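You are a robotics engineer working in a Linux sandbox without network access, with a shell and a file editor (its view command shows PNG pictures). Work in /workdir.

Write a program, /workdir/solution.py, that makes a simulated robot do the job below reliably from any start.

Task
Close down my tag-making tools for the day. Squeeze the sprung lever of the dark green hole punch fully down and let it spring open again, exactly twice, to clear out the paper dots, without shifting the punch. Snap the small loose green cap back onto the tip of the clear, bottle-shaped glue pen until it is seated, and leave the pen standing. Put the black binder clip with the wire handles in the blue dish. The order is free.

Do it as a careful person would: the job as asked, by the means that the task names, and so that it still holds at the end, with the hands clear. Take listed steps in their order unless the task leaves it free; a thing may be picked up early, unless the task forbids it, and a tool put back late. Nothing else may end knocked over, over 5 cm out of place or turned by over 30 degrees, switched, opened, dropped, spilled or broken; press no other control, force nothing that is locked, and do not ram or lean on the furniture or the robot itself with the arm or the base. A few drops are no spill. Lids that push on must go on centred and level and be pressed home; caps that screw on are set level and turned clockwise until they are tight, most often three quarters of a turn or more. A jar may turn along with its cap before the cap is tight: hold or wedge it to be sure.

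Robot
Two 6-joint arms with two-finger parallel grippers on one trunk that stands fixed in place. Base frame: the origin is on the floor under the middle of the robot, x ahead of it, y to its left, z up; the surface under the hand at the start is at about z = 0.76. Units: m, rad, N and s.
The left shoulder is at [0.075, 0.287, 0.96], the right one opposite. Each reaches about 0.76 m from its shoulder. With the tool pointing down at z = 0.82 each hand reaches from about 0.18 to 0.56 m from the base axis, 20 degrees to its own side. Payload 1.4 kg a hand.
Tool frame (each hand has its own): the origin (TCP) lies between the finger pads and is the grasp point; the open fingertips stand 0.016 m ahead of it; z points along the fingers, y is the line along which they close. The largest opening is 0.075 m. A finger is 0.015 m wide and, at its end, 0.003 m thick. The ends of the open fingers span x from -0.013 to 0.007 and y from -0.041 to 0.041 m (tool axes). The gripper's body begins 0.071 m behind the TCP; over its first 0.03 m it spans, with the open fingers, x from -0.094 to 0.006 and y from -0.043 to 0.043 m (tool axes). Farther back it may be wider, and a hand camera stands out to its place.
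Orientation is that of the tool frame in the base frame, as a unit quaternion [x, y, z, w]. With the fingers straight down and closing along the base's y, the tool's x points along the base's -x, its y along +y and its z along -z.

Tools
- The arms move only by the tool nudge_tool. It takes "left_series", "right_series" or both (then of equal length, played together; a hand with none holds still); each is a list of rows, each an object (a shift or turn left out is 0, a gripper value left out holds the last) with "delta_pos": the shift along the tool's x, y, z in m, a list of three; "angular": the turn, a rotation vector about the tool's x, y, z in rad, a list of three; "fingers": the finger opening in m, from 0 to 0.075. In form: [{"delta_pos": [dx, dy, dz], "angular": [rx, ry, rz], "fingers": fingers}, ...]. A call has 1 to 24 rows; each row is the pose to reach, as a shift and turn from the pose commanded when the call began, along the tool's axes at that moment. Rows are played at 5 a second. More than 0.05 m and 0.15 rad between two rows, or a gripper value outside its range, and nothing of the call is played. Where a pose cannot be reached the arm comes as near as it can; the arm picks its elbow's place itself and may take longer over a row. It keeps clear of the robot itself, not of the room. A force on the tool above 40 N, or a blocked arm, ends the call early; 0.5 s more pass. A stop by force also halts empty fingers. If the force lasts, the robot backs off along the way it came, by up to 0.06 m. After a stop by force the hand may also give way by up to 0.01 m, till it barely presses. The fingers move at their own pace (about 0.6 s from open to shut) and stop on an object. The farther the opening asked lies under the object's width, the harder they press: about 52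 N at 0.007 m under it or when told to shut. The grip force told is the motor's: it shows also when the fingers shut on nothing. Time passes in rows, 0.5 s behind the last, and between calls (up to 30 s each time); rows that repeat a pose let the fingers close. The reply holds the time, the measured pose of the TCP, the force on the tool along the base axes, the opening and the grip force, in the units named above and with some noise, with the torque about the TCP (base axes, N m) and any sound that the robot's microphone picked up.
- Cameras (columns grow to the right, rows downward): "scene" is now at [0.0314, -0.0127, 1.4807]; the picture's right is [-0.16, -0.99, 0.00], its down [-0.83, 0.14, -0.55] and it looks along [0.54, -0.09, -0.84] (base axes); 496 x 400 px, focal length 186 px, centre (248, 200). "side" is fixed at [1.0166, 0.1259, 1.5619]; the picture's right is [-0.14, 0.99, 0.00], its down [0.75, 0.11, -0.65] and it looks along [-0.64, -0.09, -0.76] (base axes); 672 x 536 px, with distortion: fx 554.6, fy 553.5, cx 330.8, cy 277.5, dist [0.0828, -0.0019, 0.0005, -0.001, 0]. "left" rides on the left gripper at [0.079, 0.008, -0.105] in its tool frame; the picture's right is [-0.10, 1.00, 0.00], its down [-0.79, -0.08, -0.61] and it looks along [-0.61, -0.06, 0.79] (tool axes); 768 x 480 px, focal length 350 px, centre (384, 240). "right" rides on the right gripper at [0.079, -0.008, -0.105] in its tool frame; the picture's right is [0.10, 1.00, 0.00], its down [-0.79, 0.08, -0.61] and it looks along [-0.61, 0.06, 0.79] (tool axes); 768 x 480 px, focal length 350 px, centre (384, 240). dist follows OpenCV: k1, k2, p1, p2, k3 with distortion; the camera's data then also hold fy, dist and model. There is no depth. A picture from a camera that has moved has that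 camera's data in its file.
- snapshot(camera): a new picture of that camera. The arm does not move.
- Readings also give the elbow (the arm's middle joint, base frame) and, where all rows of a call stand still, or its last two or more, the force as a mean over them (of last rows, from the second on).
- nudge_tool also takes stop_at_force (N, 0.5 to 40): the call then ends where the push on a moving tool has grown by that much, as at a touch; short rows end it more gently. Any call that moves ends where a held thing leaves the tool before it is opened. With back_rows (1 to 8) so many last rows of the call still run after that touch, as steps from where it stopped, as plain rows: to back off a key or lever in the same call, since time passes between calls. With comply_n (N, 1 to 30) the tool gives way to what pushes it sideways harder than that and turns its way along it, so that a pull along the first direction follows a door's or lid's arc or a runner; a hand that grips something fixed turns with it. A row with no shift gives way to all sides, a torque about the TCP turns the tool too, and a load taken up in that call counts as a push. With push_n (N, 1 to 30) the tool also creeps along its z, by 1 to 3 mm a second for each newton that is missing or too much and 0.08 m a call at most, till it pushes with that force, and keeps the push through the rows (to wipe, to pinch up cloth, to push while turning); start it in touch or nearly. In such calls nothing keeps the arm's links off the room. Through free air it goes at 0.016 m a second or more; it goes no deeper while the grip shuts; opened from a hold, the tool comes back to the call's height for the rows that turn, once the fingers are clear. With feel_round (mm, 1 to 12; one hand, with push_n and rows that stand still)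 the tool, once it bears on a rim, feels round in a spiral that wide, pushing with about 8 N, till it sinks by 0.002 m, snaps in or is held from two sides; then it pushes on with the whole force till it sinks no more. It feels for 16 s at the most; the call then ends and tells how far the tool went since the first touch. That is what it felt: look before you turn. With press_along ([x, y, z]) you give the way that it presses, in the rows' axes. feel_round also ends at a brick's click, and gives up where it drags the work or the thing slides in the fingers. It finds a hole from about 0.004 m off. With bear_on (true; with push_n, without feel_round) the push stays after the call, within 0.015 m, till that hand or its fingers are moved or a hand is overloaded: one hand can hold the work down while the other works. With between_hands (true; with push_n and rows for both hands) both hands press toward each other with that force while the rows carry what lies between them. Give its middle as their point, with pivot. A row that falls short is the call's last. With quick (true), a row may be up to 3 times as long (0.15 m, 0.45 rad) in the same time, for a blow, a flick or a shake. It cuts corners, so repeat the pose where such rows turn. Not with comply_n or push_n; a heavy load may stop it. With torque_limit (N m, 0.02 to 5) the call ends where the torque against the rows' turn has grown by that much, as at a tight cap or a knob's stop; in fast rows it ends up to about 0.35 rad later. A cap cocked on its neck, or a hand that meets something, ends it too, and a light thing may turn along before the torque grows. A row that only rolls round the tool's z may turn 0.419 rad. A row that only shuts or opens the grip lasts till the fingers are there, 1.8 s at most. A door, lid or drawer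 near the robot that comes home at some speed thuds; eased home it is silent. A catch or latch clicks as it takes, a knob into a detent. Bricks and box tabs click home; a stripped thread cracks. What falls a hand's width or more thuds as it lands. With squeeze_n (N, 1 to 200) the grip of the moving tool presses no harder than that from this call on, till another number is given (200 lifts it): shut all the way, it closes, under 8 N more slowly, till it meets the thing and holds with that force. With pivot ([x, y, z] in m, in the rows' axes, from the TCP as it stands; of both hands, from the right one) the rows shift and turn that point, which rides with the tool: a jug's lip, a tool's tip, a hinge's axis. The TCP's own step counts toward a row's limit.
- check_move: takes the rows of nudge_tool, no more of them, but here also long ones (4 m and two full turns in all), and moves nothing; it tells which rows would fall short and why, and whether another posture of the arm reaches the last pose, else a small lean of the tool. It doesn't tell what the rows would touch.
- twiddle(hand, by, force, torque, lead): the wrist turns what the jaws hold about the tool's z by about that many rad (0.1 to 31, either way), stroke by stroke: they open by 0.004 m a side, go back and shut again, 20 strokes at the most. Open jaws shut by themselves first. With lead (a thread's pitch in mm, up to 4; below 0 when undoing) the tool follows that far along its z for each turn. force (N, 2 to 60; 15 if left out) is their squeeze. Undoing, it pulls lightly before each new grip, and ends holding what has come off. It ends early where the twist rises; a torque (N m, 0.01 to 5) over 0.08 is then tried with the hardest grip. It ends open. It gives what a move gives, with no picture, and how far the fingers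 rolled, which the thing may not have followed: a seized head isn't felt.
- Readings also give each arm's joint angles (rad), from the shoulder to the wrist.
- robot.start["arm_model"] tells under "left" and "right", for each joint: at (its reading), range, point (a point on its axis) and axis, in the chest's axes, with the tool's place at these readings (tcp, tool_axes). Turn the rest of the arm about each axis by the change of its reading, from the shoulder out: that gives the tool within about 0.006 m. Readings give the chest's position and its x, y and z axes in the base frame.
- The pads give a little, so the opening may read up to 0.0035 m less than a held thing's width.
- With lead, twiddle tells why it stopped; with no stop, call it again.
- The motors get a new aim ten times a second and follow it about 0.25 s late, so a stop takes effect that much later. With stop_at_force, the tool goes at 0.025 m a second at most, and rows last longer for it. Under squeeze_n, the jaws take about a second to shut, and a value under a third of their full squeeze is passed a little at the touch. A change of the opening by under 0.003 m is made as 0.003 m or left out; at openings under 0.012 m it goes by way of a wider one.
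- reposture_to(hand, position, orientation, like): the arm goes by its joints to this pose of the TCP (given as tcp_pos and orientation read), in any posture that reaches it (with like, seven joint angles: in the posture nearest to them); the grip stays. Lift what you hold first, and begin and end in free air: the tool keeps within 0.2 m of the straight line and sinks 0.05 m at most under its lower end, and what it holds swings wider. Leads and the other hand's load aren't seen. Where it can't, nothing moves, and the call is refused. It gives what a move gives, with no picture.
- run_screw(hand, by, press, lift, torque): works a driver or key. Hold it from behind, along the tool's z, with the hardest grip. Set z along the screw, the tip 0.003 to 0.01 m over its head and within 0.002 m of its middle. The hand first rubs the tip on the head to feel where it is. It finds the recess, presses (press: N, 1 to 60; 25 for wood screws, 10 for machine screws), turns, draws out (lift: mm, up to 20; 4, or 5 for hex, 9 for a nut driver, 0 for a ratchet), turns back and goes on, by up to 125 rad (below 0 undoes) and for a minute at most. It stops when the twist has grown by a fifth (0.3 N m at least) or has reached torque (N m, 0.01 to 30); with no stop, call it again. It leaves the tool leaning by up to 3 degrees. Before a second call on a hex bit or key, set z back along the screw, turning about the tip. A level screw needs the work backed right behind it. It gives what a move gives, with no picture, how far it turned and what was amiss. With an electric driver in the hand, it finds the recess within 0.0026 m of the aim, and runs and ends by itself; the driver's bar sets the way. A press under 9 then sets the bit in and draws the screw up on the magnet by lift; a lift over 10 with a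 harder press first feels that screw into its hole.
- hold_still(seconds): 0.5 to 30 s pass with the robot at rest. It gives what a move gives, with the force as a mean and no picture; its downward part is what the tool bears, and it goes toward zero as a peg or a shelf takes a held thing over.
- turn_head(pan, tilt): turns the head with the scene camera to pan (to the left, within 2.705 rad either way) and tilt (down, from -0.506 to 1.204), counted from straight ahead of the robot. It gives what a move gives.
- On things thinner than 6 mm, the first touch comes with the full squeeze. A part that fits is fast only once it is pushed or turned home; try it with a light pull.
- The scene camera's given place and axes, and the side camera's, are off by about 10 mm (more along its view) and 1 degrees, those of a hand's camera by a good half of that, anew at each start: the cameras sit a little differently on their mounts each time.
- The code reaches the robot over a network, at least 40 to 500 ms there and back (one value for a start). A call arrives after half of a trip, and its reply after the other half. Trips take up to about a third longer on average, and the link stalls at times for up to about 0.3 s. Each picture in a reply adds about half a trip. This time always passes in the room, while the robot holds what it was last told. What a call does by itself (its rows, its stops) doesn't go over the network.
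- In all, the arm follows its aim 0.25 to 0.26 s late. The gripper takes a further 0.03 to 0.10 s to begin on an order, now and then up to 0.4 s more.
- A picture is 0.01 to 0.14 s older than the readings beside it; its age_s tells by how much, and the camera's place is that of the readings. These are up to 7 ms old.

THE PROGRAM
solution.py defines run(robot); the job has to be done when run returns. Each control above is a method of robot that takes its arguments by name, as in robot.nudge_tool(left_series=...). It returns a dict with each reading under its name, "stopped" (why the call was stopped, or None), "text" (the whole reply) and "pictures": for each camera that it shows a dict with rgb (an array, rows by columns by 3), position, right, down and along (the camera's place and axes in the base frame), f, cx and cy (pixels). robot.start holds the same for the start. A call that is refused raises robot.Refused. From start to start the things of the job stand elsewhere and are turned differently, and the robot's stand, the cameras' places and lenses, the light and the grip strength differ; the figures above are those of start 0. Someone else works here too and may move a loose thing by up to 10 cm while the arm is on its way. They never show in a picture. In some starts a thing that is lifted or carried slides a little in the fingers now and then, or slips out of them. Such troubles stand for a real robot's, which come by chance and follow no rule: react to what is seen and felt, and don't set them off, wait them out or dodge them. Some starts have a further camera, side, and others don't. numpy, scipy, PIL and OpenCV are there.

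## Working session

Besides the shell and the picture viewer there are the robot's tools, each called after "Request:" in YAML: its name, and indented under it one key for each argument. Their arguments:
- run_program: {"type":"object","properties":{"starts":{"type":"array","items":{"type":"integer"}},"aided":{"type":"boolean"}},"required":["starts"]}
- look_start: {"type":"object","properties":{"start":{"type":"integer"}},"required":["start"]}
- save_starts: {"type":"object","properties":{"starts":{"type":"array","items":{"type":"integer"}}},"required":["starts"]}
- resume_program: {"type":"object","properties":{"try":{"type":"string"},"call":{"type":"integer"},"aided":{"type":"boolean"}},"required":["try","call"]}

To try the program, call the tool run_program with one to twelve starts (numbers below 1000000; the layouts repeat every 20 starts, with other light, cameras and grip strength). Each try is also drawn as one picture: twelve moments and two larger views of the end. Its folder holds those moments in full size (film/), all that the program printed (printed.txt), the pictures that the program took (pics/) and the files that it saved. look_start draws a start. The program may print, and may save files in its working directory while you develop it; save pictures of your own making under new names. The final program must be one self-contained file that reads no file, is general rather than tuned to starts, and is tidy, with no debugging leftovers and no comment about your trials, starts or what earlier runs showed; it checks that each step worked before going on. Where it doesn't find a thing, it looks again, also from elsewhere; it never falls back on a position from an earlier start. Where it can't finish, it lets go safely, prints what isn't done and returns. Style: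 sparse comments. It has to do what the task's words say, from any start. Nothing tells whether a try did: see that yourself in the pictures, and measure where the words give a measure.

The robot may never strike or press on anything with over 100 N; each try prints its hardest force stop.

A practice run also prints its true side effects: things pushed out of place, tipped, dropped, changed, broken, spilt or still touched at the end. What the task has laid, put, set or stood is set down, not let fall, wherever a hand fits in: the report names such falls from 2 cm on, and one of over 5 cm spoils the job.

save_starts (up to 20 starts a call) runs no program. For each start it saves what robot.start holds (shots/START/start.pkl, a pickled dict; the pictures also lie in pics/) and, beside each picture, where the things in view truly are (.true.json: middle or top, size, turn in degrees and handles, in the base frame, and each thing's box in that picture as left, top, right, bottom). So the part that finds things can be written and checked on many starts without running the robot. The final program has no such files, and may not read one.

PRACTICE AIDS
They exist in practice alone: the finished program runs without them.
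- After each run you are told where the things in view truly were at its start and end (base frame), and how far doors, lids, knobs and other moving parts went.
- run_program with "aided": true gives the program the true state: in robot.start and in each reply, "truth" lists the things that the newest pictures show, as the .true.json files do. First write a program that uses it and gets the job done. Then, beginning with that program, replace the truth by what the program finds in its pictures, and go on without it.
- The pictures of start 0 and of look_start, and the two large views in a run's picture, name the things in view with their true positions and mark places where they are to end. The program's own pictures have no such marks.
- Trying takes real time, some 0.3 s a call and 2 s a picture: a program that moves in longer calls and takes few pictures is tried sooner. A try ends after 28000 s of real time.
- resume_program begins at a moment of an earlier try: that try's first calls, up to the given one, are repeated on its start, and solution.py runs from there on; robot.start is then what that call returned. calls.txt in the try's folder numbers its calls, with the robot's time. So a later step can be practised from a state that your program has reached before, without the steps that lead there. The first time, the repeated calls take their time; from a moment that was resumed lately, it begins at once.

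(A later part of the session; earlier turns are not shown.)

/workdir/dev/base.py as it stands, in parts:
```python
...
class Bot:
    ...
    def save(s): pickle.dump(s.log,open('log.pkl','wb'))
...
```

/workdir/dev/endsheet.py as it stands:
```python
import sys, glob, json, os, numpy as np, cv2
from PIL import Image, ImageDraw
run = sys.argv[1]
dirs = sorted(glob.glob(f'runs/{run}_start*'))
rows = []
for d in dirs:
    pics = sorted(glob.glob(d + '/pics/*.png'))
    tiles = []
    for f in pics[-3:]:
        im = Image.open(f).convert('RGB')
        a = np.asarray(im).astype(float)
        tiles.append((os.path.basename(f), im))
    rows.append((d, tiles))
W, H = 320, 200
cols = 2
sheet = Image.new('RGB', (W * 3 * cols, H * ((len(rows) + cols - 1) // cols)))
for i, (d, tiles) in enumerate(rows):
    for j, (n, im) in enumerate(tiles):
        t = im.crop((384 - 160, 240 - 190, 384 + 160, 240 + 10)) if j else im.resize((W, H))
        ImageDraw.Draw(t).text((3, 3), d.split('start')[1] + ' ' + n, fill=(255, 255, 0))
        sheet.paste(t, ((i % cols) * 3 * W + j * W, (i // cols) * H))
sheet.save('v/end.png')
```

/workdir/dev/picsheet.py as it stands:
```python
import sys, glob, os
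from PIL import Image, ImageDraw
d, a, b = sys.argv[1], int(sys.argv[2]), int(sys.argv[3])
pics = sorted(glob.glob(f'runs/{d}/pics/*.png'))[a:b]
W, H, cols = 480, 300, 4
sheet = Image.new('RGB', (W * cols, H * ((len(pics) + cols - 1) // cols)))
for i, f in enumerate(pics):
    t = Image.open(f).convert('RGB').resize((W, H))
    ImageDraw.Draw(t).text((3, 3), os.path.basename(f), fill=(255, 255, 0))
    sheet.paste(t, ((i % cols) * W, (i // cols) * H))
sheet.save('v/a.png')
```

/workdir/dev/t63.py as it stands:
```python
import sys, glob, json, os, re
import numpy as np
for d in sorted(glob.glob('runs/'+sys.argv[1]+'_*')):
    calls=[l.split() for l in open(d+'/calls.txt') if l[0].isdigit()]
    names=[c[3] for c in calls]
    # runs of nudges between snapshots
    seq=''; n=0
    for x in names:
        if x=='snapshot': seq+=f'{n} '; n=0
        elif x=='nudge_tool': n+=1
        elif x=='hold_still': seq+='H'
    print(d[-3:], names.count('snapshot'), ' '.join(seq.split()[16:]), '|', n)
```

```bash
cd /workdir && python3 dev/endsheet.py 062; python3 dev/t63.py 062; for d in runs/062_start*; do echo "$d: [$(cat $d/printed.txt)]"; done; ls runs/062_start7468/pics/*.png | wc -l; python3 dev/picsheet.py 062_start7468 20 56; python3 - <<'E'
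from PIL import Image
im=Image.open('v/a.png'); im.resize((im.width*3//4, im.height*3//4)).save('v/a.png')
E
```

```text
460 36 2 3 1 1 8 6 26 1 3 1 7 4 5 2 2 1 20 20 3 1 | 1
461 38 2 1 3 1 1 4 6 2 23 2 3 1 7 2 4 2 2 1 20 22 2 2 | 1
462 38 2 2 3 1 1 3 6 21 2 1 3 1 7 2 5 2 2 1 20 22 2 2 | 1
463 38 2 3 1 1 3 8 3 1 26 2 3 1 7 2 4 2 2 1 19 23 2 2 | 1
464 38 2 3 1 1 2 12 2 1 24 2 3 1 7 2 5 2 3 1 20 21 2 2 | 1
465 38 2 3 1 1 4 8 2 24 1 1 3 1 10 3 5 2 2 1 20 20 3 1 | 1
466 37 2 3 1 1 11 6 1 25 2 3 1 11 2 4 2 2 1 21 21 2 2 | 1
467 38 2 3 1 1 5 6 1 22 2 1 4 1 7 3 4 2 2 1 19 20 2 2 | 1
468 53 2 3 1 1 3 12 20 1 1 5 30 1 1 14 1 1 2 3 1 1 4 7 3 34 2 1 3 1 8 2 4 3 1 22 20 2 2 | 1
469 36 2 3 1 1 4 5 24 2 3 1 8 2 4 2 2 1 20 20 2 2 | 1
runs/062_start7460: []
runs/062_start7461: []
runs/062_start7462: []
runs/062_start7463: []
runs/062_start7464: []
runs/062_start7465: []
runs/062_start7466: []
runs/062_start7467: []
runs/062_start7468: []
runs/062_start7469: []
57
```

View /workdir/v/end.png

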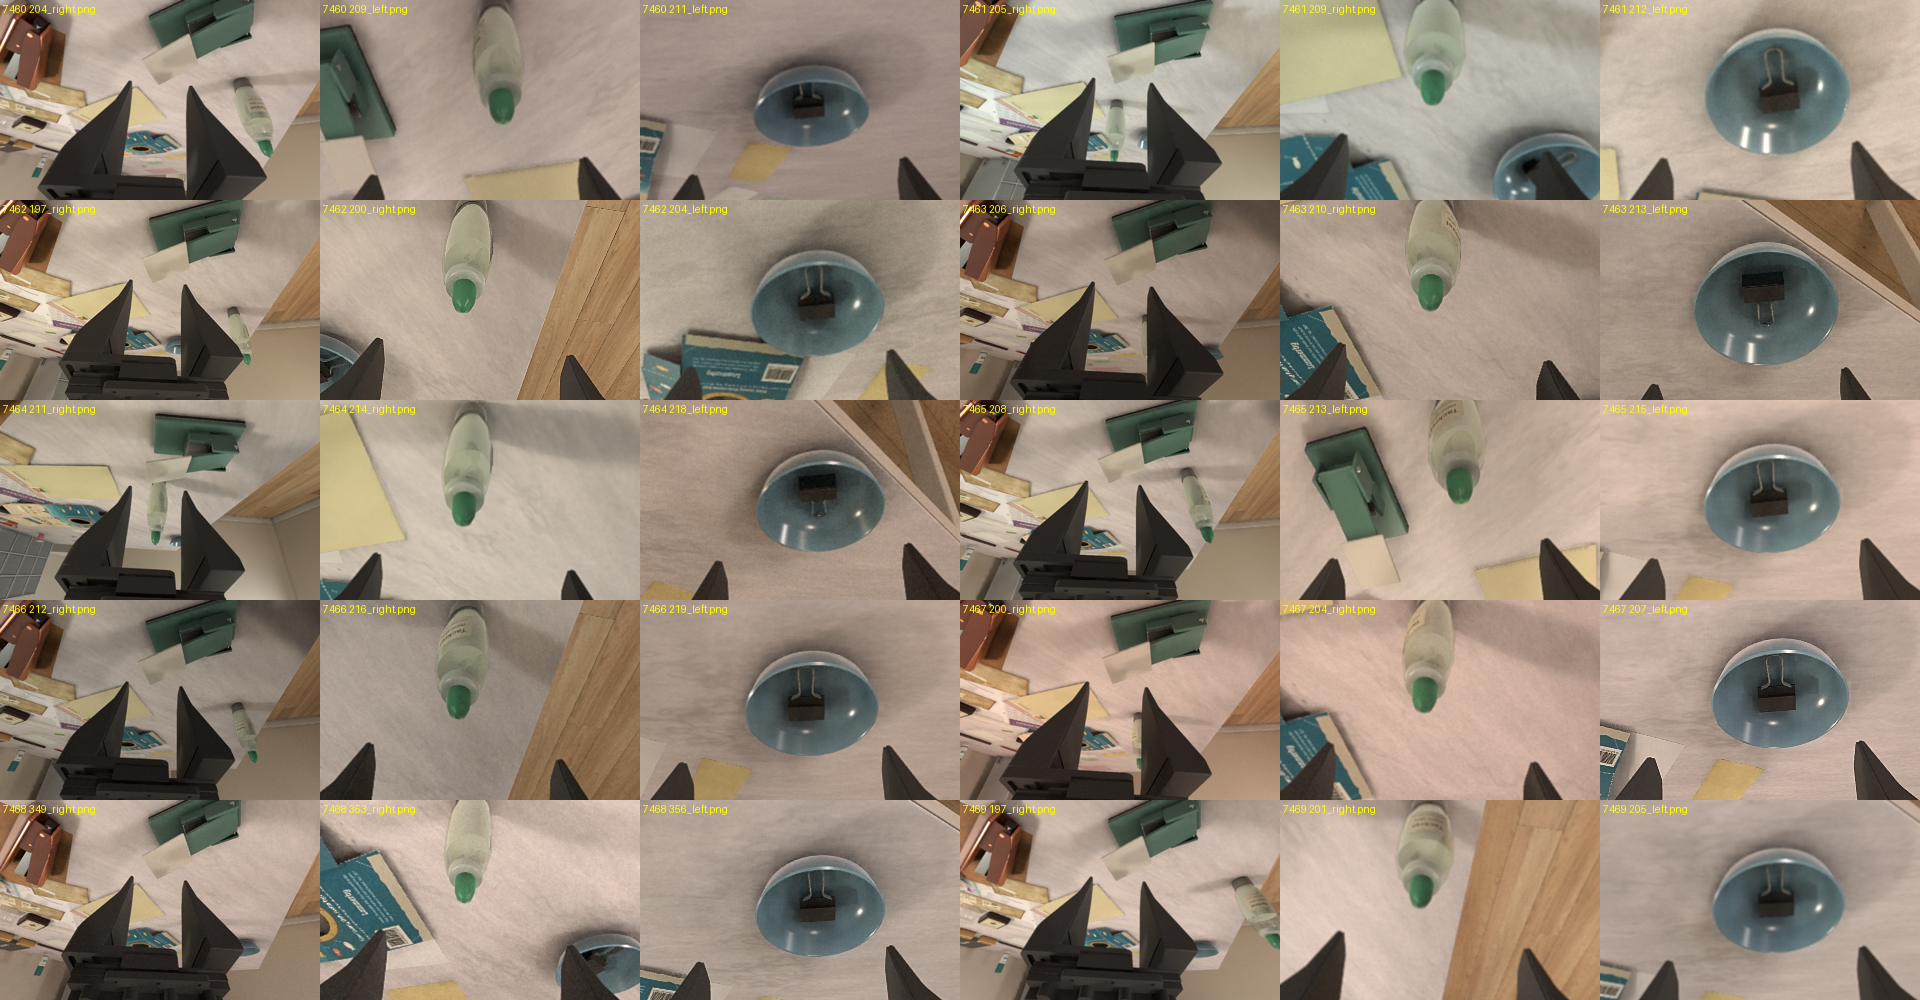

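View /workdir/v/a.png

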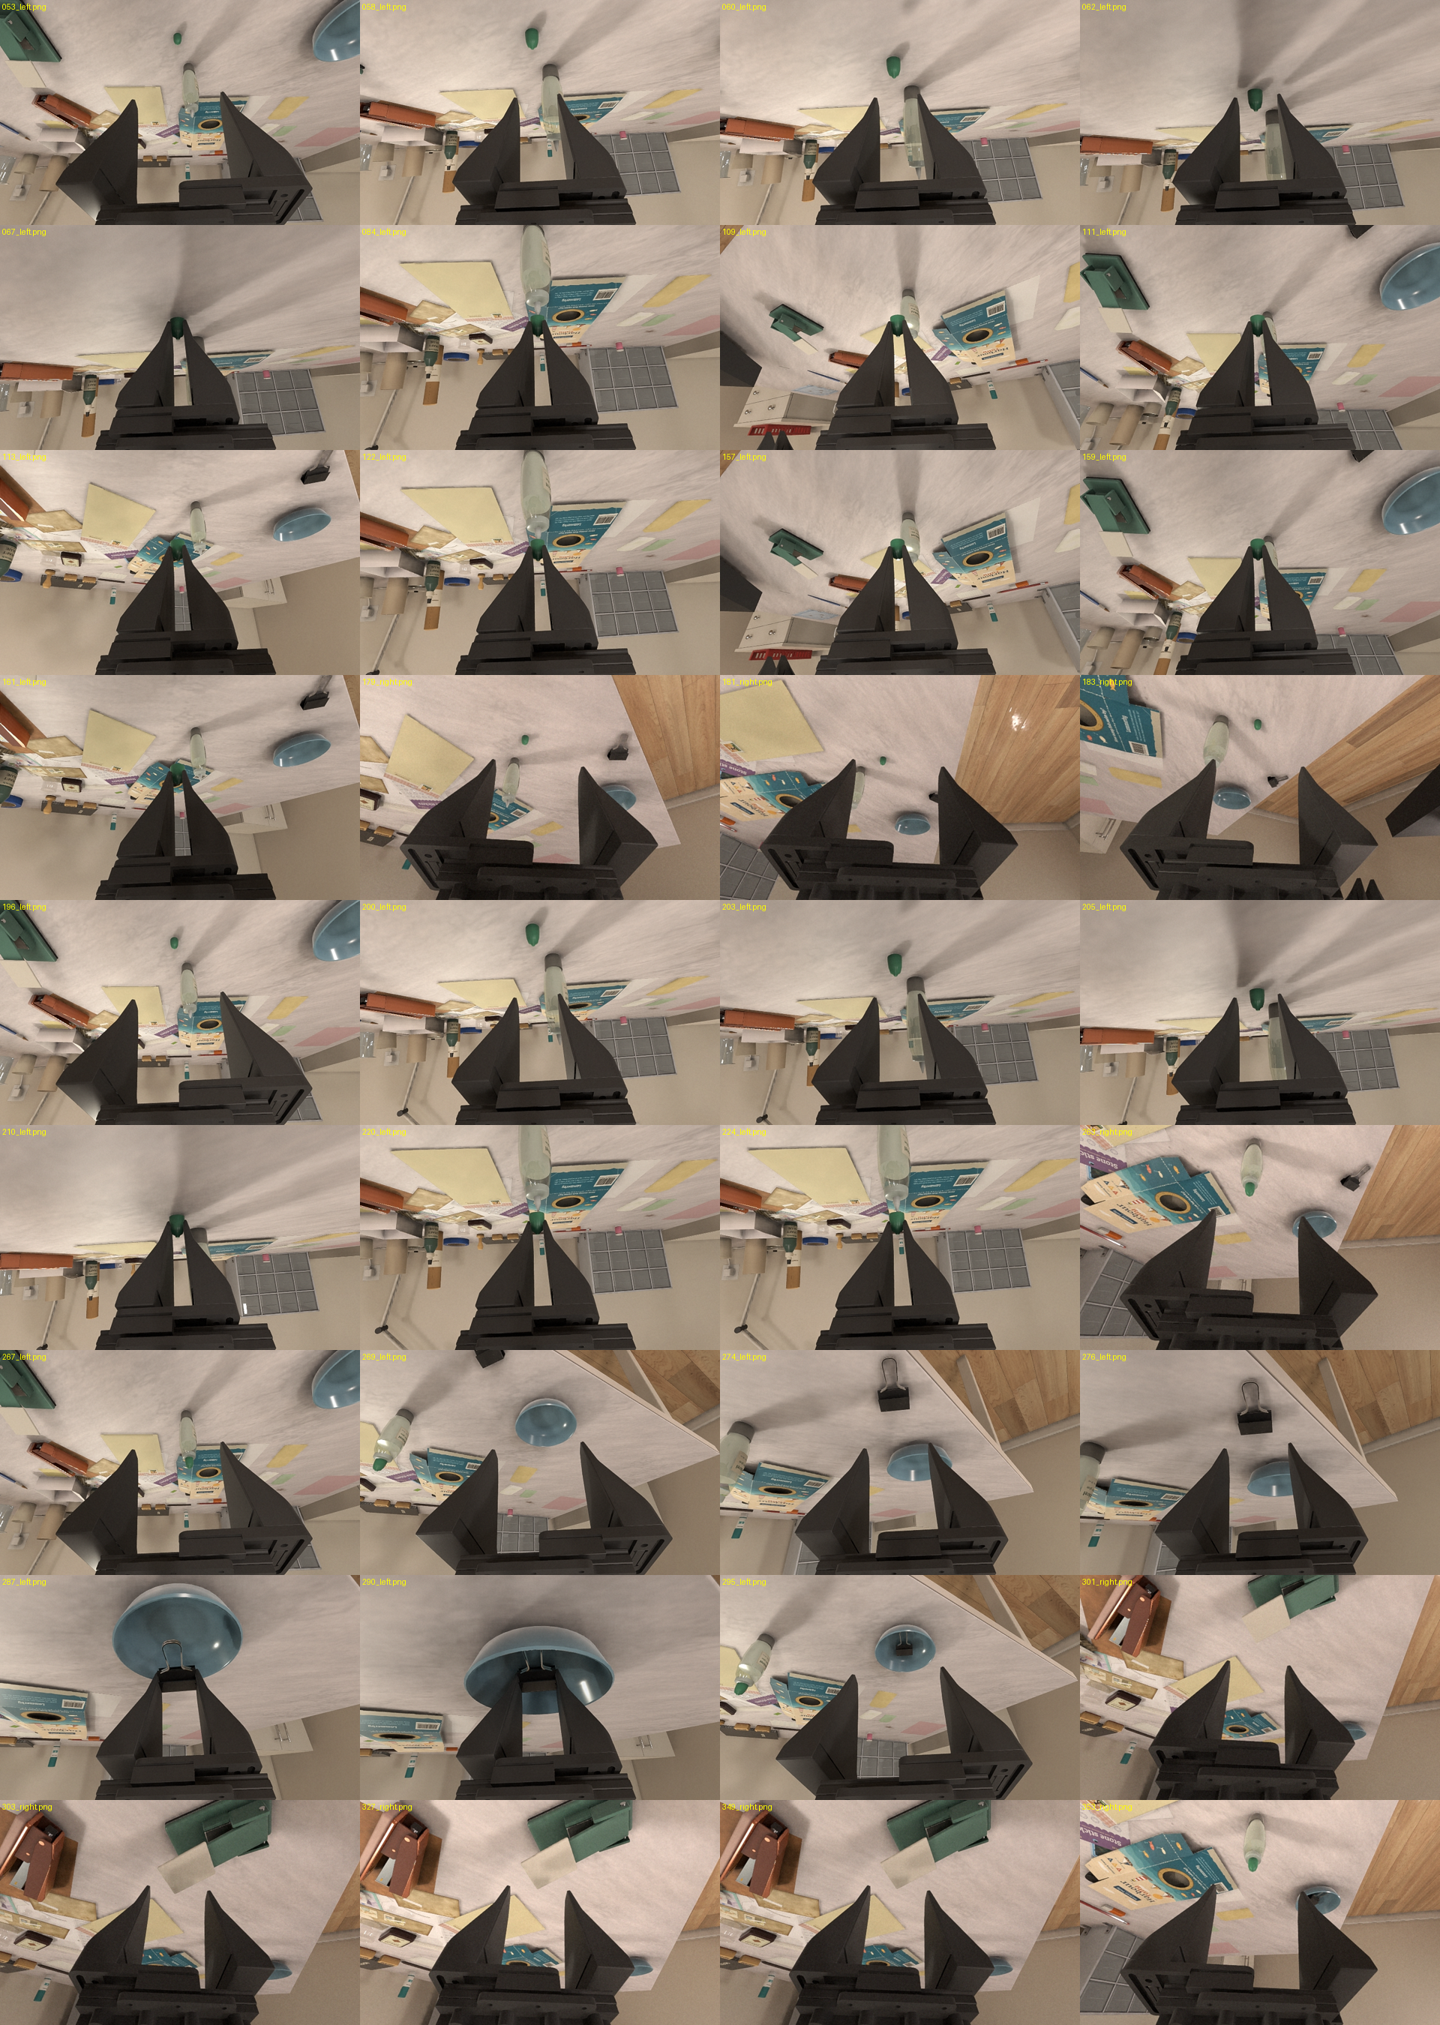

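```bash
cd /workdir && cmp solution.py runs/062_start7469/solution.py && echo same; grep -n "open(\|np.load\|pickle\|imread\|imwrite\|truth\|#" solution.py | head -40; grep -n -i "click\|snap[^s]\|sound\|heard" solution.py | head -20; sed -n "$(grep -n '^def run' solution.py | cut -d: -f1),\$p" solution.py
```

```text
same
20:ELBOW = 0.55  # with a straighter elbow the force that is reckoned from the motors runs wild
31:# ---------------------------------------------------------------- geometry
158:# ---------------------------------------------------------------- cameras and calibration
496:# ---------------------------------------------------------------- finding things
695:# ---------------------------------------------------------------- motion
699:LEAD = 0.138  # with its aim any farther from the hand, the robot takes the arm to be blocked
701:GENTLE, FIRM = 12, 200  # the tapered cap can shoot out of a firm grip
704:TOE = np.array([0.0073, 0, 0.0158])  # the corner of the fingertips that is lowest when they lean
943:# ---------------------------------------------------------------- the job
945:# Where a hand looks from: heading towards the other arm, radius, height, lean, twist.
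950:PINCH, WAIST = 0.0055, 0.05  # how high the fingertips take the cap and the pen
951:SHORT = 0.0013  # a sinking hand holds the cap this much short of its aim
975:    # ------------------------------------------------------------ looking
1109:    # ------------------------------------------------------------ planning
1164:    # ------------------------------------------------------------ taking up and putting back
1200:    # ------------------------------------------------------------ making room
1244:            arm.glide([arm.q()])  # the pen has touched down early: ease off
1251:    # ------------------------------------------------------------ the cap
1456:    # ------------------------------------------------------------ the clip
1563:    # ------------------------------------------------------------ the punch
1597:                arm.aim, arm.unsure, shares = stood, True, []  # the robot now aims at where the hand stood
1630:    # ------------------------------------------------------------ the whole
915:        self.snapped = False
924:        self.snapped |= any(line.startswith("heard") and "snap" in line for line in reply["text"].splitlines())
1309:        self.rig.snapped = False
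1362:        while steady and not self.rig.snapped and force < min(13 + 1.5 * self.misses, 19):
1365:        if self.rig.snapped:
1385:            if self.rig.snapped:
1403:            if self.rig.snapped:
1406:        raise Again("the cap did not snap on")
1441:        """Whether the cap has snapped and shows on the pen, which may have shifted under it."""
1442:        if not (self.rig.snapped and CAP_ON_PEN in self.places):
def run(robot):
    job = Job(robot)
    steps = {"capping the glue pen": (job.cap_pen, job.pen_capped),
             "putting the clip in the dish": (job.stow_clip, job.clip_stowed),
             "working the punch twice": (job.work_punch, job.punched)}
    amiss = dict.fromkeys(steps, job.attempt(job.survey, job.surveyed))
    if job.surveyed():
        for _ in range(2):
            amiss = {name: job.attempt(*step) for name, step in steps.items()}
    job.withdraw()
    for name, why in amiss.items():
        if why:
            print(f"Not done: {name} ({why}).")
```

View /workdir/runs/062_start7468/film.png

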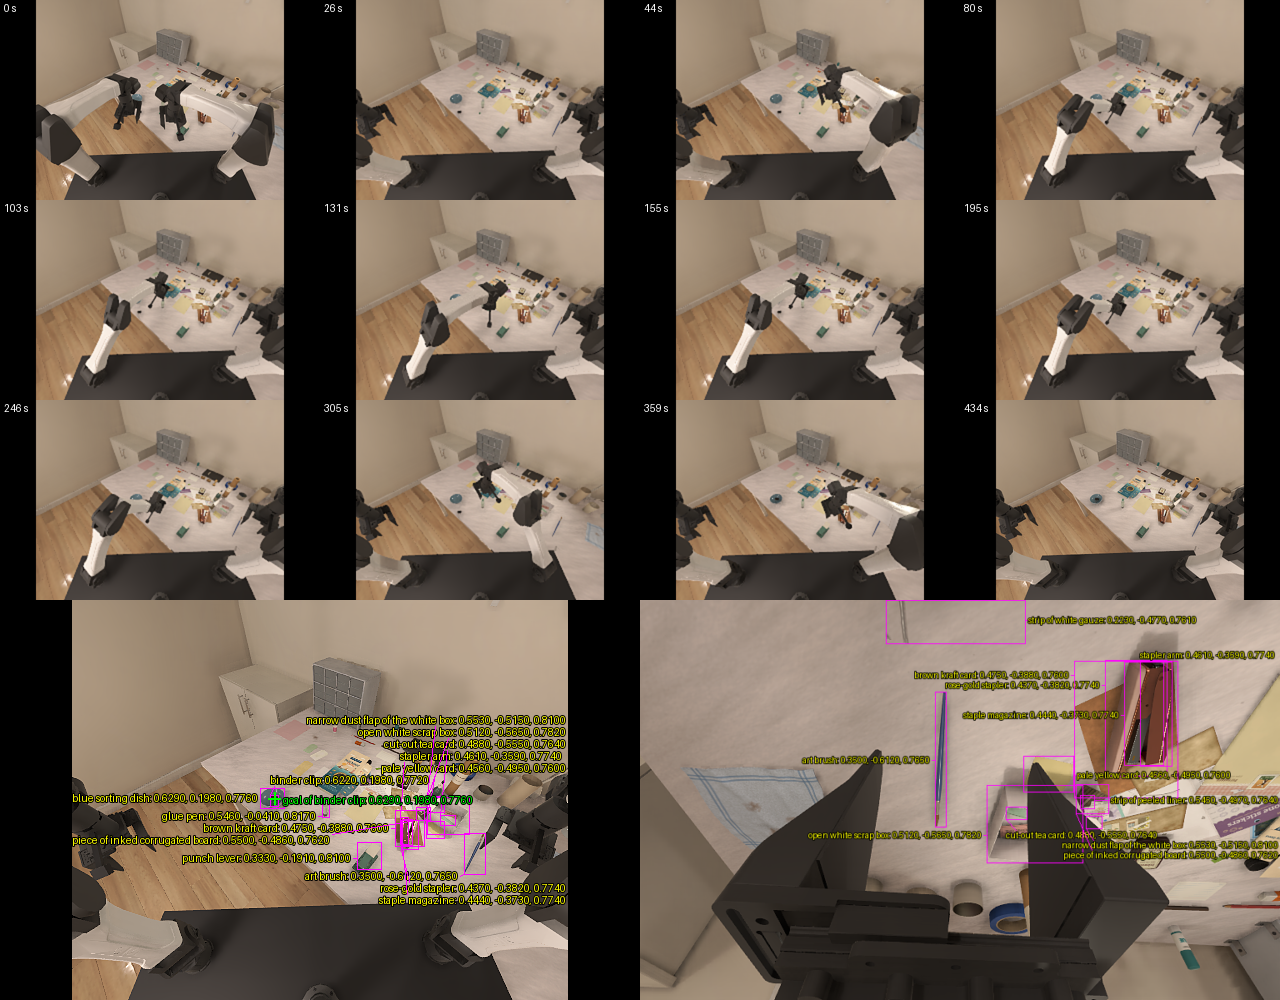

